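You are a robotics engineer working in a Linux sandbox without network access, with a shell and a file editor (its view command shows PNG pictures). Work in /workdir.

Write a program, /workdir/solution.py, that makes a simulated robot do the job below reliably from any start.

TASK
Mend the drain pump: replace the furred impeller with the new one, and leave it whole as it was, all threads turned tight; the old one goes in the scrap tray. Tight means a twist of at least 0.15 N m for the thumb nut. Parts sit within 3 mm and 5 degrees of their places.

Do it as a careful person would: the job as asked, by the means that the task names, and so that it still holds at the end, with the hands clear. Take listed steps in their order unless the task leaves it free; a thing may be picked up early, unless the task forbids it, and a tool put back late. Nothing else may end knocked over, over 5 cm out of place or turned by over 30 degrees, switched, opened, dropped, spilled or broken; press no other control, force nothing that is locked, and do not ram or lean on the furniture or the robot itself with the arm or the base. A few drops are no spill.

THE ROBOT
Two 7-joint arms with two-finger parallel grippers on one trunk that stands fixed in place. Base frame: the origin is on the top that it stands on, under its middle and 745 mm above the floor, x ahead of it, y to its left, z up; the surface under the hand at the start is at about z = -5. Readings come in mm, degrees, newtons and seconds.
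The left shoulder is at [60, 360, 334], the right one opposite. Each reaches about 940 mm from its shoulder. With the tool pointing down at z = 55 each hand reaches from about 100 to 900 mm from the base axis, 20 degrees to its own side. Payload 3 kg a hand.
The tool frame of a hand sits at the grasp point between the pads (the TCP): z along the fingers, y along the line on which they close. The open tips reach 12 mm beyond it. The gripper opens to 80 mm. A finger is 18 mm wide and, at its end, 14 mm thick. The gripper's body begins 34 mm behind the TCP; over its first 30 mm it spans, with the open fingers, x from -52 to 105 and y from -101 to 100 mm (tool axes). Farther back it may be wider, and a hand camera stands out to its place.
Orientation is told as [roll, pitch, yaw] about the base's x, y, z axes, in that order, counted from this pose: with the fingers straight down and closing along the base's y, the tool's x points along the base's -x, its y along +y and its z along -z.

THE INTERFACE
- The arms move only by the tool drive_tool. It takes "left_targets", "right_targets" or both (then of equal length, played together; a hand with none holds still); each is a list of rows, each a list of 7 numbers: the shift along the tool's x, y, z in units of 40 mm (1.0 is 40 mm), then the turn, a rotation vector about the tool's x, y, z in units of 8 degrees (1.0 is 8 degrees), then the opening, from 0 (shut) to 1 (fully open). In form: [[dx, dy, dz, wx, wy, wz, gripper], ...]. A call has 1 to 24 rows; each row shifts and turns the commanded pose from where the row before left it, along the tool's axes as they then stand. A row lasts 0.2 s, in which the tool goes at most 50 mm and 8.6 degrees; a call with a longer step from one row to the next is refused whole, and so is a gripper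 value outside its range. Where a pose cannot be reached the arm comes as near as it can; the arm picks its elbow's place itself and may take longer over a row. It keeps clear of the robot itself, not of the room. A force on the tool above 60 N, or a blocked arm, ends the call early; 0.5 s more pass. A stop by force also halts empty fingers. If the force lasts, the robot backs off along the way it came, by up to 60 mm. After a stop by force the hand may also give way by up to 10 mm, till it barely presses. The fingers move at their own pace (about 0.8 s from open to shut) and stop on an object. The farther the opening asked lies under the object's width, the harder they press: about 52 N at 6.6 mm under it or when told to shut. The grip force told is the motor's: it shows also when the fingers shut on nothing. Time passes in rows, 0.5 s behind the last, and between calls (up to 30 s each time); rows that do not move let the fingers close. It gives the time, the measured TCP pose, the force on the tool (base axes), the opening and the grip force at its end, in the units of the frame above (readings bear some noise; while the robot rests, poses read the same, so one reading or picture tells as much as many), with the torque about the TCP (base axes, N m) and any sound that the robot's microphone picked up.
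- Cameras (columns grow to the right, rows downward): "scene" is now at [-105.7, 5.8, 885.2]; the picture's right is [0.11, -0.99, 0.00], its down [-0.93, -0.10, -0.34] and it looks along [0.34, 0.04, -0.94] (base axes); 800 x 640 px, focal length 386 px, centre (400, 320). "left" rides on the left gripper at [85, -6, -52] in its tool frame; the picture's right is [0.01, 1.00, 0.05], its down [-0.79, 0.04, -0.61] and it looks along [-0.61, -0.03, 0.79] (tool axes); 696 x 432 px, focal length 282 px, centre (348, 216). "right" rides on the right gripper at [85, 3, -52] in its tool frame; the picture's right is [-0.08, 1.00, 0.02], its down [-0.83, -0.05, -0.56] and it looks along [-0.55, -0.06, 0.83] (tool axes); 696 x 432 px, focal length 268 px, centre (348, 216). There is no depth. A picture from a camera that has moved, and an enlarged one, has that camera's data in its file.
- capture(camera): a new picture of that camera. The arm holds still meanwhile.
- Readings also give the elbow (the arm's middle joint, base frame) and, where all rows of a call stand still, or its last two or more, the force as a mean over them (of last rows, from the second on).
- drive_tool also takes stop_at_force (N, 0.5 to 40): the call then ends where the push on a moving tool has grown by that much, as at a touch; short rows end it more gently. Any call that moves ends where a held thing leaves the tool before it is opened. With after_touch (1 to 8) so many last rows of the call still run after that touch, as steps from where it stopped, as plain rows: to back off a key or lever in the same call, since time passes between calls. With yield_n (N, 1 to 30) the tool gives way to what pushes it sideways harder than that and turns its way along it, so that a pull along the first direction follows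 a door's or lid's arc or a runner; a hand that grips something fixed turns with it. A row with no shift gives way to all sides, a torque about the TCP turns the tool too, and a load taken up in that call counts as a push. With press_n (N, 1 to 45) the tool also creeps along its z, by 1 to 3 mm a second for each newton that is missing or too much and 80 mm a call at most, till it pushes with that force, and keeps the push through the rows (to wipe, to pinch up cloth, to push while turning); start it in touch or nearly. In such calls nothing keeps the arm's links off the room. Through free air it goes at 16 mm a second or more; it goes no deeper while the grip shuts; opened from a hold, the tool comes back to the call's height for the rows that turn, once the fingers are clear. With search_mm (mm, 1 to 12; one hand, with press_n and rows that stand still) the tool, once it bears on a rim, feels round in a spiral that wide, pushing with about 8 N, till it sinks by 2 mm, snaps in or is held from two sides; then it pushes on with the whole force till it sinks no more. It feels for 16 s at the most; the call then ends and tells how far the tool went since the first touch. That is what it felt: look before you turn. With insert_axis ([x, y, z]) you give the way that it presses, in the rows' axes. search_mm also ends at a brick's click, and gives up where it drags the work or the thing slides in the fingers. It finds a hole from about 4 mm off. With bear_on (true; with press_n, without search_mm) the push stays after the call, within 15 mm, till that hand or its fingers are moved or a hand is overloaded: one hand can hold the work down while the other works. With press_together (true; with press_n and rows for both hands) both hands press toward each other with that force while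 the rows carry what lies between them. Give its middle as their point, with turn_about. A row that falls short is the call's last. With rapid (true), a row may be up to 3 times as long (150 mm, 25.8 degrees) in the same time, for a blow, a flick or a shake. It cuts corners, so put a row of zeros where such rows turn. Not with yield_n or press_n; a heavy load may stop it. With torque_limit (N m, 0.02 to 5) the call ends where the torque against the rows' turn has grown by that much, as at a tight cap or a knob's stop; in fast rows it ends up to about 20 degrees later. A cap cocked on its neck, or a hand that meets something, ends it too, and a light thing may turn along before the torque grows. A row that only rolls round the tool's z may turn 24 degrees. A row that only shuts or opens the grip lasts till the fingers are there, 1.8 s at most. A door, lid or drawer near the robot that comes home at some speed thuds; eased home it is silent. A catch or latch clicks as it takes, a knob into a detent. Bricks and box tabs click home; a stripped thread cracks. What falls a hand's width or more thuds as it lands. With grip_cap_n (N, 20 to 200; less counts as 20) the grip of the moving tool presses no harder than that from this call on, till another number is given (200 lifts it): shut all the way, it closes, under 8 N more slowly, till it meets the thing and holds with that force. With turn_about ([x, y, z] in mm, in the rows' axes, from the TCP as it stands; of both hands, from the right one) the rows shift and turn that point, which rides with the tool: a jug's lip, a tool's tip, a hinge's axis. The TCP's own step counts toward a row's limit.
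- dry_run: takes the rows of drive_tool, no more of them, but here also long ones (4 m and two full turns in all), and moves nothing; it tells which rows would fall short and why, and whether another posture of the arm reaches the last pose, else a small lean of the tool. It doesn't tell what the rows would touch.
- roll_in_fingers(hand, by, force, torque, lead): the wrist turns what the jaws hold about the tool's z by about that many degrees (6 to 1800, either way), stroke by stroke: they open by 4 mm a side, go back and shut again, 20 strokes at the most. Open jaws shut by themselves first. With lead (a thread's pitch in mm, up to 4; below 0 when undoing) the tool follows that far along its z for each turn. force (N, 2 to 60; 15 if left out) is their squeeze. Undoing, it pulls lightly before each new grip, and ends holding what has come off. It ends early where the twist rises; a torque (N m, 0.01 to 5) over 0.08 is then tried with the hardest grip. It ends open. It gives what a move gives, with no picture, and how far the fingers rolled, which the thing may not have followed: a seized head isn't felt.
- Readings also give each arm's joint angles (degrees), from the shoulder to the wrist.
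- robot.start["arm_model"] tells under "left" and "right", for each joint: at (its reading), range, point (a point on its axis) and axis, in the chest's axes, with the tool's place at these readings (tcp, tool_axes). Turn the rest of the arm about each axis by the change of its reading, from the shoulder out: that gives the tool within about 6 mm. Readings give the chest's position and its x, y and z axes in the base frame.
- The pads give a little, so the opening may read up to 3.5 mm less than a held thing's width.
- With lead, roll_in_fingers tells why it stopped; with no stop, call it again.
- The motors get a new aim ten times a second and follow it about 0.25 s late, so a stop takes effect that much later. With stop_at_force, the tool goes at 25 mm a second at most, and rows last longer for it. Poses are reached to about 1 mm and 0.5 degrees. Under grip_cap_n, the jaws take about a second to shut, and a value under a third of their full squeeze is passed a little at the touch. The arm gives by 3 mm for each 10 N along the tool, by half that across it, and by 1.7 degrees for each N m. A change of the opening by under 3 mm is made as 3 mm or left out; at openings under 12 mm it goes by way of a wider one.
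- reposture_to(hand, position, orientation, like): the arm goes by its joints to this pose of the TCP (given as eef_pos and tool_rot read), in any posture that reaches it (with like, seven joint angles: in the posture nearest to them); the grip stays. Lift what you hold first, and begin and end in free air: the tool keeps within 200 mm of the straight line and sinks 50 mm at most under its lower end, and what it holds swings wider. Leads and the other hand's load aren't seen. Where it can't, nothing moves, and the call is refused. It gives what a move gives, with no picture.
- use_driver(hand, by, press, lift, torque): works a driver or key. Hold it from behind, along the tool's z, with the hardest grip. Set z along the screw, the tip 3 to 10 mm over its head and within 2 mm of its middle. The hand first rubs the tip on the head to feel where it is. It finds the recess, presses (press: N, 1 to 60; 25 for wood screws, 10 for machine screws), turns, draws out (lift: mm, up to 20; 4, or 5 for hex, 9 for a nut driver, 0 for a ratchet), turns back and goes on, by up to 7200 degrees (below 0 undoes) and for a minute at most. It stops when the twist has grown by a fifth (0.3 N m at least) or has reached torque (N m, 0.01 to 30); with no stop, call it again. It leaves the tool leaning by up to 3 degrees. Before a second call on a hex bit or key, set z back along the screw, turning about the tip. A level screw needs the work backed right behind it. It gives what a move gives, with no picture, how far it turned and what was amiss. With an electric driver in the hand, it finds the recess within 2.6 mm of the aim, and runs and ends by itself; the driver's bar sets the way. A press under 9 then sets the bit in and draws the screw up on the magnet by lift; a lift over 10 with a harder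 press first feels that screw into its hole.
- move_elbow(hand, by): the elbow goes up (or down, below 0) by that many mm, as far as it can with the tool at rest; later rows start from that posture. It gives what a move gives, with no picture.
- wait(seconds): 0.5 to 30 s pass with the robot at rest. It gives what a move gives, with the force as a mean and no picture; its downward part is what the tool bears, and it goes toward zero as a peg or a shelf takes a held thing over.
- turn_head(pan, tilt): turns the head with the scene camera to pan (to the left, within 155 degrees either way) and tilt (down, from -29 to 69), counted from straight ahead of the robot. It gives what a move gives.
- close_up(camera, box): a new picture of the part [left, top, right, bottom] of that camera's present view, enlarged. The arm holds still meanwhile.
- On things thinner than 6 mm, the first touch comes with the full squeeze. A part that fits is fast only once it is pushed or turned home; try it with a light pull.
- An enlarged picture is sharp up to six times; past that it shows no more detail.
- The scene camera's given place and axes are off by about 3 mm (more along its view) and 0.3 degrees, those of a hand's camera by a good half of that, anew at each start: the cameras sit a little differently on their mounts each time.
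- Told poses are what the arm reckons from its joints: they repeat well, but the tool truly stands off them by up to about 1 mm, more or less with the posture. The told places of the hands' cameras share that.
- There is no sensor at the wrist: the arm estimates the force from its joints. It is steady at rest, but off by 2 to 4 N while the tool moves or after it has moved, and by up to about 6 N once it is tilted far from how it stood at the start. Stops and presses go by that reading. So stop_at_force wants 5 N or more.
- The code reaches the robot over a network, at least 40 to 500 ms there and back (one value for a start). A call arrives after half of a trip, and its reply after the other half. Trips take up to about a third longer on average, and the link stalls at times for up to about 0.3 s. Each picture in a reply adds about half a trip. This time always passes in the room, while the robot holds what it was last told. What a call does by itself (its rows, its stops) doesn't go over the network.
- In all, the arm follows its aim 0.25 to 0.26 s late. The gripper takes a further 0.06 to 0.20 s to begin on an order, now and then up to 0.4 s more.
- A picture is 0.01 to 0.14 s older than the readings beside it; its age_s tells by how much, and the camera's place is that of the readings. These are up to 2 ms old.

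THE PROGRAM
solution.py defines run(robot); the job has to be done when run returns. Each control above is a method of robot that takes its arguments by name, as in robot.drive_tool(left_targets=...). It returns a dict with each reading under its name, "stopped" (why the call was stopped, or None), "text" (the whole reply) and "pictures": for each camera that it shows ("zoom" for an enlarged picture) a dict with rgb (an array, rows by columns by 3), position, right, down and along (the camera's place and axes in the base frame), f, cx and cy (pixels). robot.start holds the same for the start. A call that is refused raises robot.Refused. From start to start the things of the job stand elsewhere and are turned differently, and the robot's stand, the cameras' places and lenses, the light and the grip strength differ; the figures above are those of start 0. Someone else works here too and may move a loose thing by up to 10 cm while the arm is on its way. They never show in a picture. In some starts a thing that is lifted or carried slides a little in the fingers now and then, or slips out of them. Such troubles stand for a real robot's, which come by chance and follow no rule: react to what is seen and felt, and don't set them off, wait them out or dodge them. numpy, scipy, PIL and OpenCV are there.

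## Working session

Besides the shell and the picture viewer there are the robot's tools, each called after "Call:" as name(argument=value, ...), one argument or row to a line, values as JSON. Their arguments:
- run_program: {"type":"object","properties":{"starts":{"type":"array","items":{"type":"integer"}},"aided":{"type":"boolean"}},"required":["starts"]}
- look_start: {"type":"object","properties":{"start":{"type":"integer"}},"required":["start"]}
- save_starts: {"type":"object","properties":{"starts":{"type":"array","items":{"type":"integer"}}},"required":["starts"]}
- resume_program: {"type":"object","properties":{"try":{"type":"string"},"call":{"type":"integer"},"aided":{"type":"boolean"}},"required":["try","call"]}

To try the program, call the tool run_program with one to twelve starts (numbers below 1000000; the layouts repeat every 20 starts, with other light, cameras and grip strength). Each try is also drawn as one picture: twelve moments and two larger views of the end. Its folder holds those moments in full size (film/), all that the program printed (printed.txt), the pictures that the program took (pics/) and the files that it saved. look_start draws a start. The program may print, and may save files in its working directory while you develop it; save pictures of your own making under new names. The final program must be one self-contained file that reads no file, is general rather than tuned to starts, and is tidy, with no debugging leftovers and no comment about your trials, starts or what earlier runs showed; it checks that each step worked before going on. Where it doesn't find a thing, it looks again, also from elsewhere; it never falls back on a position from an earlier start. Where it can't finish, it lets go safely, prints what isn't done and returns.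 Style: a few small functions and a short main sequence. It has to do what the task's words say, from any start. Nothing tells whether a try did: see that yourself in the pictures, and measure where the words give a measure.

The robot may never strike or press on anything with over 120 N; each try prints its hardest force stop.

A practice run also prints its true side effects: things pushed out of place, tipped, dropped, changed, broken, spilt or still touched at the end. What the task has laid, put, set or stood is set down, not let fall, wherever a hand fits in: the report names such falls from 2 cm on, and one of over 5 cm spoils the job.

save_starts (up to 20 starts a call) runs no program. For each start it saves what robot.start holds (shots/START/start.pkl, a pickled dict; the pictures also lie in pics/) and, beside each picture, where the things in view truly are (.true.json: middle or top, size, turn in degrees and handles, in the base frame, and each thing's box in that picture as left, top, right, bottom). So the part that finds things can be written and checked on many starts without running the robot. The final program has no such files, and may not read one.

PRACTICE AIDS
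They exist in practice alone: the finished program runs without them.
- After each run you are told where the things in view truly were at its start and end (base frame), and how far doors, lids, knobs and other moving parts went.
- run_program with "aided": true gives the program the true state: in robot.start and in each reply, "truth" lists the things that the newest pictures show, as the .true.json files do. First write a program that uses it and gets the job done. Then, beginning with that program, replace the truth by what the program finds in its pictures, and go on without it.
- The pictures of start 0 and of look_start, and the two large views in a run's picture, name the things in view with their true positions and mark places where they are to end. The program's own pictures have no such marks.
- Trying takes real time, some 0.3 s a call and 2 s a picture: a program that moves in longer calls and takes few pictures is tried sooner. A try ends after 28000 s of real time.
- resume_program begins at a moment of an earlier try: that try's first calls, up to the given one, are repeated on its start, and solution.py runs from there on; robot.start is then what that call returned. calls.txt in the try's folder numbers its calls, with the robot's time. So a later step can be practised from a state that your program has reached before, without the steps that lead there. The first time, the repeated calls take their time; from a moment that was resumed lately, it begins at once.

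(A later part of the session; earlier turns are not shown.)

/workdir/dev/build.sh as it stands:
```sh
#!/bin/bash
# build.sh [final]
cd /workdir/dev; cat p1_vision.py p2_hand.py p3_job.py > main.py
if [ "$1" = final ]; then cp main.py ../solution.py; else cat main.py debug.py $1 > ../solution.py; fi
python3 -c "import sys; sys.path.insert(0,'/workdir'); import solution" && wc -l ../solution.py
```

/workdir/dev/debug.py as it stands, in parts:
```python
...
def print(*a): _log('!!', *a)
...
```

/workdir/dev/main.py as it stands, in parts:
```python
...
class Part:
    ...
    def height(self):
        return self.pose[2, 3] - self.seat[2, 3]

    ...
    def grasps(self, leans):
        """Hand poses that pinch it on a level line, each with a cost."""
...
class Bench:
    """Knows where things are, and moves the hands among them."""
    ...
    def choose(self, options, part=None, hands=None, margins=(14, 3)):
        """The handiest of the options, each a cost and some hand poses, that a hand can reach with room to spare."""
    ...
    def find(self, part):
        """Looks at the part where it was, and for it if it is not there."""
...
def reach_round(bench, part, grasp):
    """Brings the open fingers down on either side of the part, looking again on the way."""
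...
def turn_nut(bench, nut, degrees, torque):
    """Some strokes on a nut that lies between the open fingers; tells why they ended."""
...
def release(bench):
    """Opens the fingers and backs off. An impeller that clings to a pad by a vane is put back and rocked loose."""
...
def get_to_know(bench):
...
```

```bash
cd /workdir && sed -n 800,1174p solution.py
```

```text
        pump = frame(*np.mean(eyes, 0) + self.size * np.mean(rays, 0), yaw=yaw_of(pose) + 180 * is_outvoted)
        shift = place_of(pump) - place_of(self.pump)
        self.pump, self.table = pump, pump[2, 3] - FLANGE_HEIGHT * self.size
        self.scene_error = shift
        self.tray, self.leaflet = (frame(*shift[:2], self.table) @ pose for pose in (self.tray, self.leaflet))

    def view_from_above(self, point, heights=(65, 100, 150)):
        """Brings the hand's camera over a point; tells whether that could be done."""
        views = [(2 * (height + back), frame(*point, yaw=yaw) @ frame(-back, 0, height))
                 for height in heights for back in (0, 60) for yaw in range(0, 360, 30)]
        view = self.choose(((cost + self.blindness(point, view), [view]) for cost, view in views), margins=[14])
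        if view is not None:
            self.travel(view)
            self.hand.grip(0 if self.held else 80)
        return view is not None

    def sees(self, part, guesses, reach, depth, sure=SURE, least_contrast=-1):
        """Takes a close picture of the part; notes its pose if edges and colour show it near one of the guesses."""
        picture = self.hand.picture(carried(guesses[0], part.middle), 3.2 * (part.radius + reach) + 15)
        pose, score = picture.match(part.solids, guesses, reach, depth)
        contrast = picture.contrast(part.look, part.solids, pose)
        is_seen = score + 0.4 * max(0, contrast - 0.6) > sure and contrast >= least_contrast
        if is_seen:
            part.pose = pose @ frame(yaw=yaw_of(inv(pose) @ guesses[0]) * (part.symmetry == ROUND))
        return is_seen

    def check(self, part):
        if not self.sees(part, [part.pose], 8, 8, LIKELY) and not self.blindness(part.centre, self.hand.pose):
            raise Trouble(f'the {part.name} is not where it should be')

    def confirms(self, part):
        """Whether a new picture shows the part about where it is thought to be, whichever way it is turned."""
        return self.sees(part, [part.pose @ frame(yaw=yaw) for yaw in range(0, part.symmetry, 10)], 12, 8)

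    def wide_views(self, part):
        """Pictures from the head, then from the hand: of where a small part got lost and where the head cannot see."""
        yield self.overview()
        behind = [carried(self.pump, np.array([50, y, 0])) for y in (-60, 60)]
        for point in () if isinstance(part, Housing) else (*behind, part.lost_at, (110, 0)):
            point = np.r_[point[:2], self.table + 36]
            if self.view_from_above(point, heights=(130, 180)):
                yield self.hand.picture(point, 600)

    def whereabouts(self, part):
        """Where a lost part may stand: on or beside its seat, or where its colour shows on the open table."""
        if norm((part.lost_at - place_of(part.seat))[:2]) < 110 and part.lost_at[2] > self.pump[2, 3]:
            yield from carried(part.seat, np.array(part.perches))
        for picture in self.wide_views(part):
            for spot in self.spots(picture, part.look, self.table + part.middle[2], 0.85 * part.radius)[:5]:
                over_low_things = spot + (picture.eye - spot) * 28 / (picture.eye - spot)[2]
                is_hidden = any(solid.hides(over_low_things[None], picture.eye)[0] for solid in self.solids())
                if not is_hidden and self.is_vacant(spot, part):
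                    yield spot - part.middle

    def is_vacant(self, point, part):
        """Whether the part's middle could be there: not in the table, the motor or a part that looks like it."""
        return (point[2] > self.table - 2 and STATOR.moved(self.pump).distance(point) > 4
                and all(norm(point - other.centre) > 10 for other in self.others(part) if other.look == part.look))

    def find(self, part):
        """Looks at the part where it was, and for it if it is not there."""
        if part.pose is not None:
            if self.view_from_above(part.centre) and self.confirms(part):
                return
            part.lose(part.centre)
        for spot in self.whereabouts(part):
            if self.view_from_above(spot + part.middle, (100, 150)):
                if self.sees(part, part.ways_to_lie(spot), 10 + part.radius / 3, 12, least_contrast=0.35):
                    if self.confirms(part) and self.is_vacant(part.centre, part):
                        return
                part.pose = None
                self.shunned += self.chosen
        raise Trouble(f'the {part.name} is not to be seen')

    def find_tray(self):
        tray = None
        if self.view_from_above(place_of(self.tray), heights=(190, 240)):
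            tray = tray_in(self.hand.picture(place_of(self.tray), 600), self.table)
        if tray is None:
            tray = tray_in(self.overview(), self.table)
        if tray is None:
            raise Trouble('the scrap tray is not to be seen')
        self.tray = tray


# ---------------------------------------------------------------- handling

PITCH = 0.7
SNUG, TIGHT_ENOUGH = 0.14, (0.26, 0.2, 0.16)
FIRM, GENTLE = 47, 15


def reach_round(bench, part, grasp):
    """Brings the open fingers down on either side of the part, looking again on the way."""
    if grasp is None:
        raise Trouble(f'no hand has room to grip the {part.name}')
    hand, hold, lean = bench.hand, inv(part.pose) @ grasp, inv(upright(grasp)) @ grasp
    hand.grip(part.pinch[0] + SPARE_OPENING)
    bench.travel(grasp @ HOVER)
    bench.check(part)
    grasp = upright(part.pose @ hold) @ lean
    hand.move(grasp @ frame(z=28))
    if hand.move(grasp, step=4, stop_at_force=10) and norm(place_of(hand.pose) - place_of(grasp)) > 7:
        raise Trouble(f'the fingers met something by the {part.name}')
    bench.sees(part, [part.pose], 8, 8)


def turn_nut(bench, nut, degrees, torque):
    """Some strokes on a nut that lies between the open fingers; tells why they ended."""
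    hand = bench.hand
    hand.move(frame(*place_of(nut.pose), yaw=yaw_of(hand.aim)) @ frame(z=nut.pinch[1] + nut.grip_rise), step=2)
    why = hand.act('roll_in_fingers', by=degrees, force=30, lead=PITCH if degrees > 0 else -PITCH, torque=torque)
    hand.opening = 0 if 'come off' in why else hand.gap
    bench.check(nut)
    return why


def pick(bench, part, grasp):
    """Takes the part up, unscrewing it or drawing it off if need be."""
    reach_round(bench, part, grasp)
    hand, is_engaged = bench.hand, part.is_engaged()
    if is_engaged and isinstance(part, Nut):
        if not any('come off' in turn_nut(bench, part, -1800, 1) for _ in range(10)):
            raise Trouble('the thumb nut does not come off')
    hand.grip(0)
    if abs(hand.gap + 1.2 - part.pinch[0]) > 3:
        raise Trouble(f'the fingers did not close squarely on the {part.name}')
    hold = inv(part.pose) @ hand.pose
    if is_engaged and not hand.creep(part.travel + 1 - part.height(), FIRM):
        raise Trouble(f'the {part.name} is stuck')
    bench.held, bench.hold = part, hold
    hand.move(hand.aim @ frame(z=15), step=4)


def sees_hold(bench):
    """Looks at how the part now lies in the fingers."""
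    part, hand = bench.held, bench.hand
    guesses = [hand.pose @ frame(pitch=pitch, yaw=yaw) @ inv(bench.hold)
               for pitch in (0, -6, 6, -14, 14, -24, 24) for yaw in (0, -6, 6)]
    if hand.gap < 3:
        raise Trouble(f'the {part.name} has left the fingers')
    part.pose = guesses[0]
    is_seen = bench.sees(part, guesses, 8, 10, LIKELY)
    bench.hold = inv(part.pose) @ hand.pose
    return is_seen


def clings(bench, part):
    """Whether the part has come up with the opened fingers."""
    known, in_hand = part.pose, bench.hand.pose @ inv(bench.hold)
    is_there = bench.sees(part, [in_hand], 8, 8, LIKELY, 0.35) and norm(place_of(part.pose) - place_of(in_hand)) < 15
    part.pose = known
    return is_there


def release(bench):
    """Opens the fingers and backs off. An impeller that clings to a pad by a vane is put back and rocked loose."""
    hand, part, bench.held = bench.hand, bench.held, None
    hand.grip(hand.gap + SPARE_OPENING)
    low = hand.aim
    hand.move(low @ HOVER, step=15)
    for rock in (12, -12, 20, -20):
        if not (isinstance(part, Impeller) and clings(bench, part)):
            return
        for pose in (low, above(low, 1) @ frame(pitch=rock), low @ HOVER):
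            hand.move(pose, step=4, stop_at_force=10)


def choose_landing(bench, part, hold, spots):
    """The hand pose that sets the part down on one of the spots as upright as can be."""
    for lean in sorted(LEANS, key=lambda lean: np.clip(part.tilt_when_held(hold, lean), 0.55 * abs(lean), 104)):
        landing = bench.choose(part.landings(hold, spots, lean), part)
        if landing is not None:
            return landing
    raise Trouble(f'the {part.name} cannot be set down there')


def set_down(bench, spots):
    part, hand = bench.held, bench.hand
    sees_hold(bench)
    landing = choose_landing(bench, part, bench.hold, list(spots))
    bench.travel(above(landing, 35))
    is_touching = hand.feel_down(min(42, lowest(hand.aim, BODY_POINTS) - bench.table - 6))
    sees_hold(bench)
    if is_touching and hand.pose[2, 3] > landing[2, 3] + 12:
        raise Trouble(f'the {part.name} met something on its way down')
    release(bench)
    if tilt_of(part.pose) > 10:
        part.lose(part.centre)
    bench.find(part)


def line_up(bench, target):
    """Brings the held part to the target, by sight."""
    part = bench.held
    bench.travel(above(target, 12) @ bench.hold)
    for _ in range(4):
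        if not sees_hold(bench) or tilt_of(bench.hold) > 15:
            raise Trouble(f'the {part.name} does not lie well in the fingers')
        errors = carried(part.pose, part.points) - carried(target, part.points)
        if norm(errors[:, :2], axis=1).max() < 0.5 and np.abs(errors[:, 2]).max() < 3:
            return
        bench.hand.move(target @ bench.hold, step=8)


def recover(bench):
    """After a mishap: sets down what is still held, lets go and backs off."""
    for _ in range(3):
        bench.shunned += bench.chosen[:1]
        with suppress(*MISHAPS):
            if not bench.held or bench.hand.gap < 3 or not bench.hand.creep(bench.held.travel + 10, FIRM):
                break
            return set_down(bench, bench.free_spots(bench.held))
    hand, part = bench.hand, bench.held
    with suppress(Trouble):
        if part:
            part.lose(place_of(hand.pose))
        if part and hand.gap > 3:
            hand.feel_down(hand.aim[2, 3] - bench.table)
            part.pose = hand.pose @ inv(bench.hold)
    for lean in (0, 5, 5):
        with suppress(Trouble):
            hand.move(frame(*place_of(hand.aim), pitch=lean) @ frame(*-place_of(hand.aim)) @ hand.aim)
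            return release(bench)


# ---------------------------------------------------------------- the steps of the repair

def get_to_know(bench):
    bench.survey()
    bench.measure_pump()
    size, pump = bench.size, bench.pump
    bench.parts = [*(Nut('thumb nut', 'brass', size, pump @ frame(0, y * size, EAR_HEIGHT * size)) for y in STUDS),
                   Housing('housing', 'white', size, pump),
                   Impeller('furred impeller', 'brass', size, above(pump, IMPELLER_GAP * size)),
                   Impeller('new impeller', 'blue', size, above(pump, IMPELLER_GAP * size))]


def spot_spare(bench, impeller):
    """Makes sure that the spare is there, so that nothing gets laid on it."""
    bench.first_overview = bench.overview()
    spots = bench.spots(bench.first_overview, impeller.look, bench.table + 10, 0.85 * impeller.radius)
    if spots:
        impeller.pose = frame(*spots[0][:2], bench.table)
    else:
        impeller.lose(place_of(bench.tray))
        bench.find(impeller)


def lay_aside(bench, part):
    """Stands a part on a free spot; one that has fallen over is turned up as far as the hand can lean each time."""
    def tilt_left(grasp):
        return min(part.tilt_when_held(inv(part.pose) @ grasp, lean) for lean in LEANS)

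    bench.find(part)
    for _ in range(4):
        options = [(cost + 40 * max(5, tilt_left(grasp)) + bench.blindness(part.centre, grasp), [grasp])
                   for cost, grasp in part.grasps([0] if part.is_engaged() else LEANS[:-1])]
        pick(bench, part, bench.choose(options, part, margins=(14, 3, -3)))
        set_down(bench, bench.free_spots(part))
        if tilt_of(part.pose) < 10 and not bench.is_in_tray(part):
            return
    raise Trouble(f'the {part.name} does not stand upright on the table')


def take_squarely(bench, part, hand, destinations=lambda hold: [[]]):
    """Takes an upright part from straight above, first laying it somewhere better if need be."""
    bench.main_hand = hand
    for _ in range(3):
        bench.find(part)
        options = [(cost + bench.blindness(part.centre, grasp), [grasp, *destination])
                   for cost, grasp in part.grasps([0]) if tilt_of(part.pose) < 10 and cost < 250
                   for destination in destinations(inv(upright(part.pose)) @ grasp)]
        grasp = bench.choose(options, part, [hand], [3 if part.is_engaged() else 10])
        if grasp is not None:
            return pick(bench, part, grasp)
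        lay_aside(bench, part)
    raise Trouble(f'the {part.name} cannot be taken squarely')


def scrap(bench, impeller):
    """Takes the impeller to the tray, with a hand that reaches it."""
    bench.find_tray()
    choose_landing(bench, impeller, frame(z=15), bench.tray_spots())
    take_squarely(bench, impeller, bench.hand)
    set_down(bench, bench.tray_spots())
    bench.find_tray()
    if not bench.is_in_tray(impeller):
        raise Trouble('the furred impeller is not in the tray')


def put_on(bench, part):
    """Sets a part on its shaft or studs, still holding it."""
    hand = bench.hands[0]
    take_squarely(bench, part, hand, lambda hold: [[seating] for seating in part.seatings(hold)])
    sees_hold(bench)
    seating = bench.choose([(0, [seating]) for seating in part.seatings(bench.hold)], part)
    if seating is None:
        raise Trouble(f'the hand cannot bring the {part.name} to its seat')
    line_up(bench, above(seating @ inv(bench.hold), part.travel + 5))
    hand.feel_down(part.travel + 9)
    sees_hold(bench)
    if part.height() > part.travel - 2.5:
        hand.feel_for_hole()
        sees_hold(bench)
    if not part.is_engaged():
        raise Trouble(f'the {part.name} does not go on')


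def fit_impeller(bench, impeller):
    """Pushes the impeller onto its shaft in the grip, then home by its hub with the shut fingers."""
    put_on(bench, impeller)
    hand = bench.hand
    hand.creep(-impeller.height() - 2, FIRM)
    sees_hold(bench)
    release(bench)
    bench.check(impeller)
    hand.grip(0)
    hand.move(frame(*place_of(impeller.pose) + [0, 0, 38], yaw=yaw_of(hand.aim)), step=4)
    hand.creep(-impeller.height() - 8, FIRM)
    hand.move(above(hand.aim, 10))
    bench.find(impeller)
    if not impeller.is_home():
        raise Trouble('the new impeller is not home')


def fit_housing(bench, housing):
    put_on(bench, housing)
    bench.hand.creep(-housing.height() - 2, GENTLE)
    sees_hold(bench)
    release(bench)
    bench.find(housing)
    if not housing.is_home():
        raise Trouble('the housing is not down on its seat')


def fit_nut(bench, nut):
    """Runs a nut down and tightens it, with the greatest twist that the pads bear without slipping."""
    put_on(bench, nut)
    release(bench)
    reach_round(bench, nut, bench.choose([(cost, [grasp]) for cost, grasp in nut.grasps([0])], nut))
    if not any('torque asked for' in turn_nut(bench, nut, 900, SNUG) for _ in range(10)) or not nut.is_home():
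        raise Trouble('the thumb nut does not run down to the housing')
    if not any('torque asked for' in turn_nut(bench, nut, 90, twist) for twist in TIGHT_ENOUGH):
        raise Trouble('the thumb nut does not get tight')
    release(bench)


def persist(bench, step, *arguments):
    """Does a step, beginning it anew with a free hand, and in another way, whenever something goes wrong."""
    bench.shunned = []
    for _ in range(9):
        try:
            step(bench, *arguments)
            return True
        except MISHAPS as trouble:
            print(f'{step.__name__}: {trouble}')
            recover(bench)
    return False


def run(robot):
    bench = Bench(robot)
    if not persist(bench, get_to_know):
        print('Not done: the whole repair.')
        return
    first_nut, second_nut, housing, old, new = bench.parts
    steps = [(spot_spare, new), (lay_aside, first_nut), (lay_aside, second_nut), (lay_aside, housing), (scrap, old),
             (fit_impeller, new), (fit_housing, housing), (fit_nut, first_nut), (fit_nut, second_nut)]
    can_go_on = True
    for step, part in steps:
        if not (can_go_on and persist(bench, step, part)):
            print(f'Not done: {step.__name__}, {part.name}.')
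            can_go_on = can_go_on and (step is fit_nut or (step is scrap and not old.is_engaged()))
    persist(bench, Bench.rest)
```

```bash
cd /workdir; for d in runs/045_start*; do echo "== $d: $(cat $d/printed.txt | tr '\n' '|')"; done; ls runs/045_start192; tail -30 runs/045_start192/calls.txt | cut -c1-260
```

```text
== runs/045_start180: 
== runs/045_start181: 
== runs/045_start183: lay_aside: stopped in row 6 (right hand): the held thing left the tool|
== runs/045_start185: 
== runs/045_start186: 
== runs/045_start187: 
== runs/045_start189: 
== runs/045_start190: 
== runs/045_start192: 
== runs/045_start193: 
== runs/045_start195: 
== runs/045_start197: 
calls.txt
film
film.png
pics
printed.txt
solution.py
386 1060.9 s drive_tool
387 1061.1 s close_up
388 1063.2 s drive_tool
389 1064.5 s drive_tool
390 1064.8 s dry_run
391 1066.3 s drive_tool
392 1067.2 s drive_tool
393 1067.4 s close_up
394 1068.6 s drive_tool
395 1070.7 s drive_tool
396 1071.0 s close_up
397 1072.2 s drive_tool
398 1133.8 s roll_in_fingers
399 1134.0 s close_up
400 1135.3 s drive_tool
401 1196.5 s roll_in_fingers
402 1196.8 s close_up
403 1198.0 s drive_tool
404 1223.7 s roll_in_fingers
405 1223.9 s close_up
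406 1225.2 s drive_tool
407 1239.6 s roll_in_fingers
408 1239.8 s close_up
409 1241.2 s drive_tool
410 1242.5 s drive_tool
411 1248.2 s drive_tool
412 1249.1 s drive_tool
413 1250.0 s drive_tool
414 1252.8 s drive_tool
415 1254.9 s reposture_to
```

View /workdir/runs/045_start192/film.png

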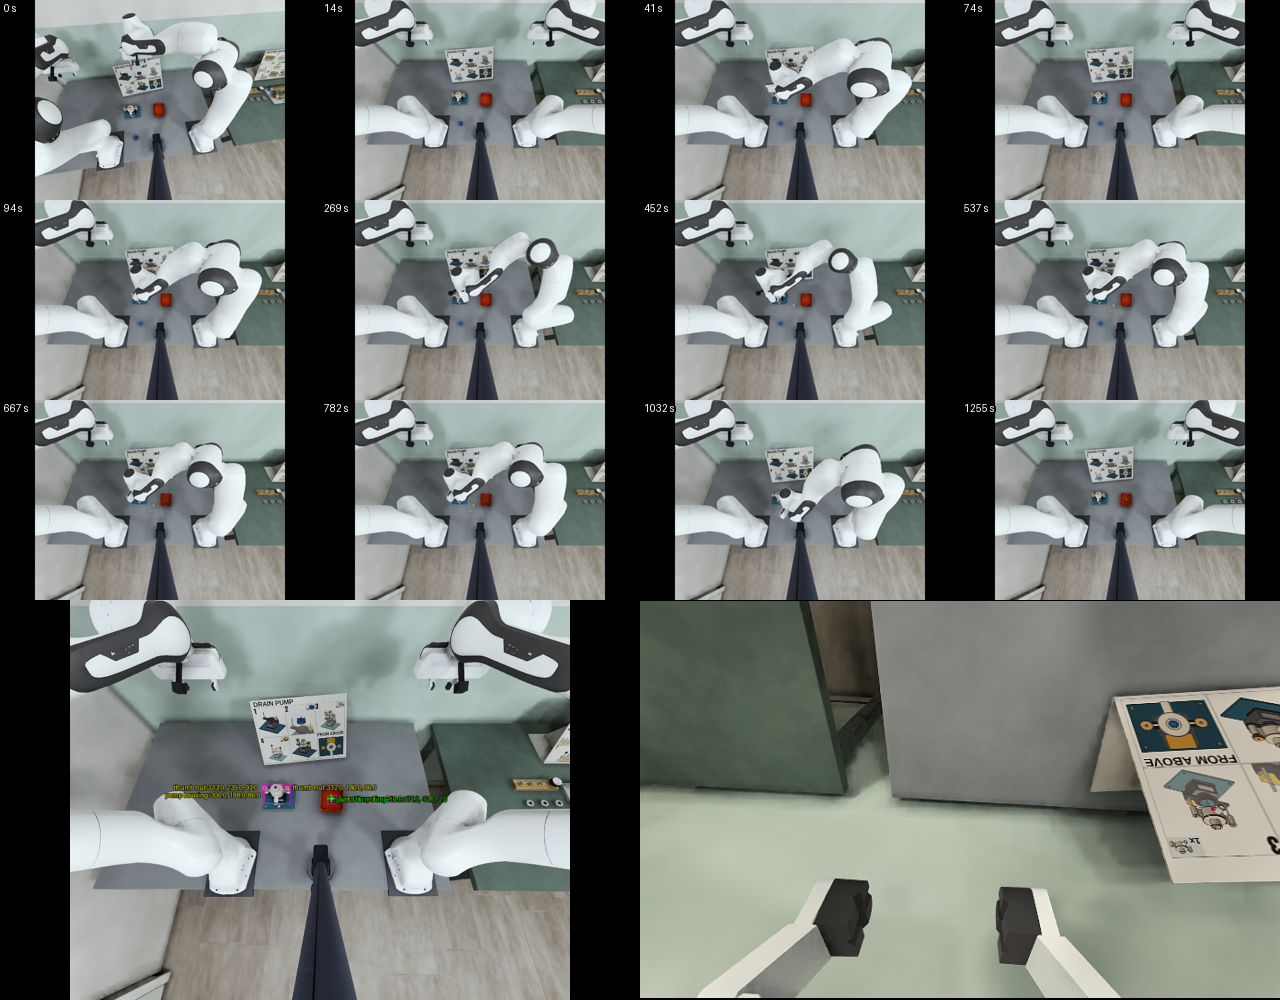

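View /workdir/runs/045_start183/film.png

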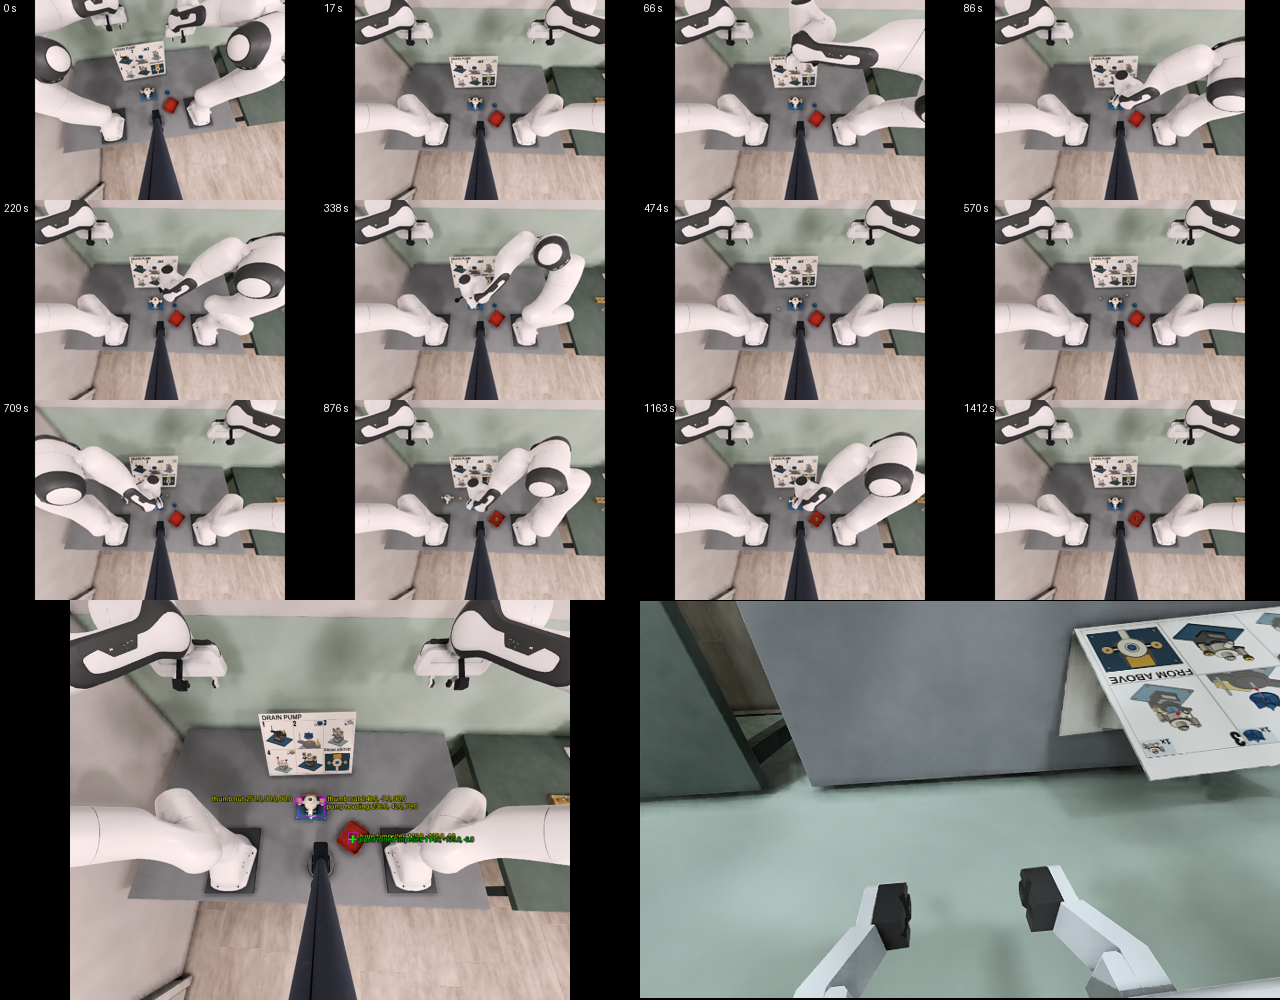

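```bash
cd /workdir; ls -lt dev | head -40; grep -n roll_in runs/045_start192/calls.txt; ls runs/045_start192/pics | grep png | tail -40 | tr '\n' ' '
```

```text
total 300
-rw-r--r-- 1 agent agent 55709 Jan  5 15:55 main.py
-rw-r--r-- 1 agent agent  1888 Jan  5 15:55 layouts.npy
-rw-r--r-- 1 agent agent   941 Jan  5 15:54 slips.py
-rw-r--r-- 1 agent agent 32974 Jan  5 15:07 p3_job.py
drwxr-xr-x 2 agent agent  4096 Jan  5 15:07 old
-rw-r--r-- 1 agent agent 15123 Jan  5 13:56 p1_vision.py
-rw-r--r-- 1 agent agent   372 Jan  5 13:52 x_cling.py
-rwxr-xr-x 1 agent agent   315 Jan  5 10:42 nuts.sh
-rw-r--r-- 1 agent agent  7612 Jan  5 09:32 p2_hand.py
-rwxr-xr-x 1 agent agent   528 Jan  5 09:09 tr.sh
-rw-r--r-- 1 agent agent  3604 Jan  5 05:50 debug.py
-rw-r--r-- 1 agent agent   790 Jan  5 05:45 t17.py
-rw-r--r-- 1 agent agent  1502 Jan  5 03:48 t8.py
-rw-r--r-- 1 agent agent  1797 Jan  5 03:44 t16.py
-rw-r--r-- 1 agent agent   516 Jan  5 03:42 x_side.py
-rw-r--r-- 1 agent agent   792 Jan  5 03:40 t15.py
-rw-r--r-- 1 agent agent   812 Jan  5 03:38 t14.py
-rw-r--r-- 1 agent agent  1728 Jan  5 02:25 t13.py
-rw-r--r-- 1 agent agent   665 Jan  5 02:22 t12.py
-rw-r--r-- 1 agent agent   427 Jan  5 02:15 t11.py
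-rw-r--r-- 1 agent agent   396 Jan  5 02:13 t10.py
-rwxr-xr-x 1 agent agent   415 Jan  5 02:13 dl.sh
-rw-r--r-- 1 agent agent  1061 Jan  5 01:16 x_drop.py
-rw-r--r-- 1 agent agent  2066 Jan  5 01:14 mock.py
-rw-r--r-- 1 agent agent   889 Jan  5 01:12 t9.py
-rw-r--r-- 1 agent agent   817 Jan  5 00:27 t7.py
-rw-r--r-- 1 agent agent   966 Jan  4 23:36 t6.py
-rw-r--r-- 1 agent agent   544 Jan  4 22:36 x_post.py
-rw-r--r-- 1 agent agent  1200 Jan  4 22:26 x_press.py
-rw-r--r-- 1 agent agent   316 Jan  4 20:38 t5.py
-rw-r--r-- 1 agent agent   550 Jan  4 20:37 x_shape.py
-rw-r--r-- 1 agent agent   642 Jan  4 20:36 lg.py
-rwxr-xr-x 1 agent agent   370 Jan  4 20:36 sl.sh
-rw-r--r-- 1 agent agent   272 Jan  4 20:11 ed.py
-rw-r--r-- 1 agent agent  1188 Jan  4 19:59 t4.py
-rwxr-xr-x 1 agent agent   295 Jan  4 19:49 build.sh
-rw-r--r-- 1 agent agent  1173 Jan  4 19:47 t2.py
-rw-r--r-- 1 agent agent   667 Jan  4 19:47 t3.py
-rw-r--r-- 1 agent agent  2030 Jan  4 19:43 t1.py
45:45 163.2 s roll_in_fingers
48:48 237.2 s roll_in_fingers
51:51 269.4 s roll_in_fingers
83:83 377.7 s roll_in_fingers
86:86 451.9 s roll_in_fingers
89:89 484.0 s roll_in_fingers
347:347 915.3 s roll_in_fingers
350:350 979.4 s roll_in_fingers
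353:353 1007.3 s roll_in_fingers
356:356 1021.6 s roll_in_fingers
398:398 1133.8 s roll_in_fingers
401:401 1196.5 s roll_in_fingers
404:404 1223.7 s roll_in_fingers
407:407 1239.6 s roll_in_fingers
270_zoom.png 295_zoom.png 300_zoom.png 305_zoom.png 308_zoom.png 311_zoom.png 316_zoom.png 318_zoom.png 320_zoom.png 327_zoom.png 333_zoom.png 338_zoom.png 344_zoom.png 347_zoom.png 350_zoom.png 356_zoom.png 358_zoom.png 360_zoom.png 362_zoom.png 365_zoom.png 371_zoom.png 374_zoom.png 378_zoom.png 382_zoom.png 385_zoom.png 388_zoom.png 395_zoom.png 402_zoom.png 405_zoom.png 408_zoom.png 413_zoom.png 415_zoom.png 417_zoom.png 419_zoom.png 425_zoom.png 428_zoom.png 432_zoom.png 436_zoom.png 439_zoom.png 442_zoom.png 
```

```bash
cd /workdir && cp solution.py dev/old/main_045.py && cat > dev/x_measure.py <<'EOF'


def nuts_truly(robot):
    reply = robot.capture(camera='right')
    return [t for t in reply['truth'] if 'nut' in str(t)]


def run(robot):
    bench = Bench(robot)
    get_to_know(bench)
    for nut in bench.parts[:2]:
        bench.find(nut)
        reach_round(bench, nut, bench.choose([(cost, [grasp]) for cost, grasp in nut.grasps([0])], nut, [bench.hands[0]]))
        print('seen height over seat', round(nut.height(), 2))
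        print('before', nuts_truly(robot))
        for twist in (0.15, 0.2):
            print(twist, turn_nut(bench, nut, 90, twist))
            print('after', nuts_truly(robot))
        release(bench)
EOF
cat dev/main.py dev/x_measure.py > solution.py; python3 -c "import solution"
```

```text
(no output)
```

Call:
resume_program(
  try="045_start192",
  call=415,
  aided=true,
)

```text
start 192: the program crashed; ended at 1255 s after 0 calls; force stops 0; side effects: none; picture: runs/046_start192/film.png
truly, at the start (base frame, mm): new impeller middle [87.0, 167.0, 8.0], turned -123.0 degrees; pump housing middle [299.0, 188.0, 86.0], turned -90.0 degrees; thumb nut middle [313.0, 235.0, 96.0], turned -90.0 degrees; thumb nut middle [312.0, 140.0, 96.0], turned -90.0 degrees; scrap tray top [301.0, -52.0, 2.0], turned 177.0 degrees; leaflet middle [609.0, 84.0, 128.0], turned -83.0 degrees; scrap tray middle [301.0, -52.0, 11.0], turned 177.0 degrees
truly, at the end (base frame, mm): pump housing middle [300.0, 188.0, 86.0], turned -90.0 degrees; thumb nut middle [313.0, 235.0, 97.0], turned -163.0 degrees; thumb nut middle [312.0, 140.0, 96.0], turned 176.0 degrees; furred impeller middle [301.0, -52.0, 12.0], turned -93.0 degrees; scrap tray top [301.0, -51.0, 2.0], turned 177.0 degrees
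Traceback (most recent call last):
  File "solution.py", line 1183, in run
    bench = Bench(robot)
  File "solution.py", line 612, in __init__
    self.robot, self.hands = robot, [Hand(robot, 'right'), Hand(robot, 'left')]
                                     ~~~~^^^^^^^^^^^^^^^^
  File "solution.py", line 346, in __init__
    self.first_pose, self.first_view = self.pose, Picture(robot.start['pictures'][name])
                                                          ~~~~~~~~~~~~~~~~~~~~~~~^^^^^^
KeyError: 'right'
```

```bash
cd /workdir && python3 - <<'EOF'
s=open('dev/x_measure.py').read()
s=s.replace("    bench = Bench(robot)\n","    robot.start['pictures'] = {n: robot.capture(camera=n)['pictures'][n] for n in ('left', 'right', 'scene')}\n    bench = Bench(robot)\n")
open('dev/x_measure.py','w').write(s)
EOF
cat dev/main.py dev/x_measure.py > solution.py; python3 -c "import solution"
```

```text
(no output)
```

Call:
resume_program(
  try="045_start192",
  call=415,
  aided=true,
)

```text
start 192: the program ran to its end; ended at 1390 s after 69 calls; force stops 0; side effects: none; picture: runs/047_start192/film.png
truly, at the start (base frame, mm): new impeller middle [87.0, 167.0, 8.0], turned -123.0 degrees; pump housing middle [299.0, 188.0, 86.0], turned -90.0 degrees; thumb nut middle [313.0, 235.0, 96.0], turned -90.0 degrees; thumb nut middle [312.0, 140.0, 96.0], turned -90.0 degrees; scrap tray top [301.0, -52.0, 2.0], turned 177.0 degrees; leaflet middle [609.0, 84.0, 128.0], turned -83.0 degrees; scrap tray middle [301.0, -52.0, 11.0], turned 177.0 degrees
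truly, at the end (base frame, mm): new impeller middle [313.0, 188.0, 74.0], turned 150.0 degrees; pump housing middle [300.0, 188.0, 86.0], turned -90.0 degrees; thumb nut middle [313.0, 235.0, 97.0], turned -166.0 degrees; thumb nut middle [312.0, 140.0, 96.0], turned 177.0 degrees; furred impeller middle [301.0, -52.0, 12.0], turned -93.0 degrees; scrap tray top [301.0, -51.0, 2.0], turned 177.0 degrees; scrap tray middle [301.0, -51.0, 11.0], turned 177.0 degrees; leaflet middle [609.0, 84.0, 128.0], turned -83.0 degrees
seen height over seat 0.39
before [{'name': 'thumb nut', 'centre': [313.0, 235.0, 97.0], 'size': [22.0, 22.0, 12.0], 'yaw': -163.0, 'tilt': 0, 'foot_top_z': [90.0, 103.0]}, {'name': 'thumb nut', 'centre': [312.0, 140.0, 96.0], 'size': [22.0, 22.0, 12.0], 'yaw': 176.0, 'tilt': 0, 'foot_top_z': [90.0, 103.0]}]
0.15 the twist at the wrist rose to the torque asked for
after [{'name': 'thumb nut', 'centre': [313.0, 235.0, 97.0], 'size': [22.0, 22.0, 12.0], 'yaw': -163.0, 'tilt': 0, 'foot_top_z': [90.0, 103.0]}, {'name': 'thumb nut', 'centre': [312.0, 140.0, 96.0], 'size': [22.0, 22.0, 12.0], 'yaw': 176.0, 'tilt': 0, 'foot_top_z': [90.0, 103.0]}]
0.2 the twist at the wrist rose to the torque asked for
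after [{'name': 'thumb nut', 'centre': [313.0, 235.0, 97.0], 'size': [22.0, 22.0, 12.0], 'yaw': -163.0, 'tilt': 0, 'foot_top_z': [90.0, 103.0]}, {'name': 'thumb nut', 'centre': [312.0, 140.0, 96.0], 'size': [22.0, 22.0, 12.0], 'yaw': 177.0, 'tilt': 0, 'foot_top_z': [90.0, 103.0]}]
seen height over seat 0.49
before [{'name': 'thumb nut', 'centre': [313.0, 235.0, 97.0], 'size': [22.0, 22.0, 12.0], 'yaw': -163.0, 'tilt': 0, 'foot_top_z': [90.0, 103.0]}, {'name': 'thumb nut', 'centre': [312.0, 140.0, 96.0], 'size': [22.0, 22.0, 12.0], 'yaw': 177.0, 'tilt': 0, 'foot_top_z': [90.0, 103.0]}]
0.15 the twist at the wrist rose to the torque asked for
after [{'name': 'thumb nut', 'centre': [313.0, 235.0, 97.0], 'size': [22.0, 22.0, 12.0], 'yaw': -166.0, 'tilt': 0, 'foot_top_z': [90.0, 103.0]}, {'name': 'thumb nut', 'centre': [312.0, 140.0, 96.0], 'size': [22.0, 22.0, 12.0], 'yaw': 177.0, 'tilt': 0, 'foot_top_z': [90.0, 103.0]}]
0.2 the twist at the wrist rose to the torque asked for
after [{'name': 'thumb nut', 'centre': [313.0, 235.0, 97.0], 'size': [22.0, 22.0, 12.0], 'yaw': -166.0, 'tilt': 0, 'foot_top_z': [90.0, 103.0]}, {'name': 'thumb nut', 'centre': [312.0, 140.0, 96.0], 'size': [22.0, 22.0, 12.0], 'yaw': 177.0, 'tilt': 0, 'foot_top_z': [90.0, 103.0]}]
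```

```bash
cd /workdir && dev/build.sh final && cmp solution.py runs/045_start192/solution.py && echo "restored: identical to the tested file"
```

```text
1174 ../solution.py
restored: identical to the tested file
```

```bash
cd /workdir && grep -n -E "roll_in|turn_head" runs/045_start183/calls.txt | tr '\n' ';'; echo; python3 - <<'EOF'
import glob, numpy as np
from PIL import Image, ImageDraw
runs=sorted(glob.glob('runs/045_start*'))
W,H=320,200
sheet=Image.new('RGB',(W*6,H*4))
for i,r in enumerate(runs):
    pics=sorted(glob.glob(r+'/pics/*_zoom.png'))
    def blue(p):
        a=np.asarray(Image.open(p).convert('RGB'),float); h,w,_=a.shape
        a=a[h//3:2*h//3,2*w//5:3*w//5]
        return ((a[...,1]+a[...,2]>3.6*a[...,0])&(a[...,2]>1.25*a[...,1])).mean()
    last=[p for p in pics if blue(p)>0.6][-1]
    for j,p in enumerate((last,pics[-1])):
        im=Image.open(p).convert('RGB').resize((W,H)); ImageDraw.Draw(im).text((4,4),r[-3:]+' '+p.split('/')[-1],fill=(255,255,0))
        sheet.paste(im,((2*(i%3)+j)*W,(i//3)*H))
sheet.save('/tmp/end045.png')
EOF
```

```text
7:7 13.5 s turn_head;10:10 16.7 s turn_head;27:27 73.1 s turn_head;45:45 161.6 s roll_in_fingers;48:48 207.4 s roll_in_fingers;88:88 338.4 s roll_in_fingers;91:91 384.4 s roll_in_fingers;120:120 474.2 s turn_head;171:171 569.5 s turn_head;465:465 1098.3 s roll_in_fingers;468:468 1162.6 s roll_in_fingers;471:471 1177.5 s roll_in_fingers;474:474 1192.2 s roll_in_fingers;518:518 1308.1 s roll_in_fingers;521:521 1380.2 s roll_in_fingers;524:524 1398.0 s roll_in_fingers;
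```

View /tmp/end045.png

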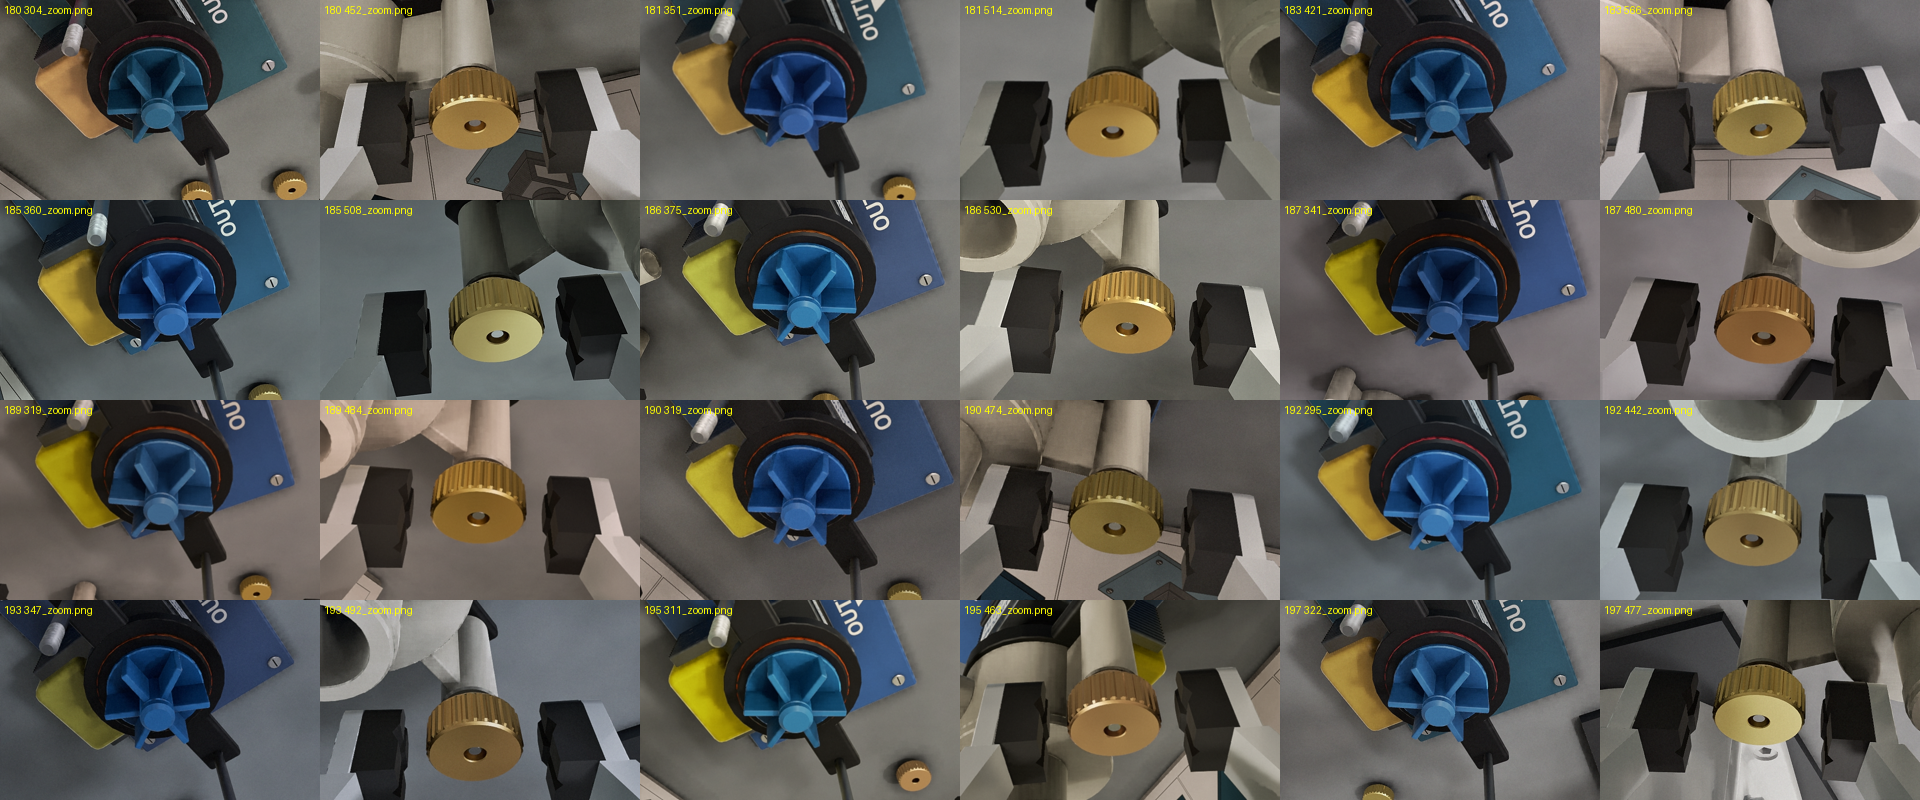

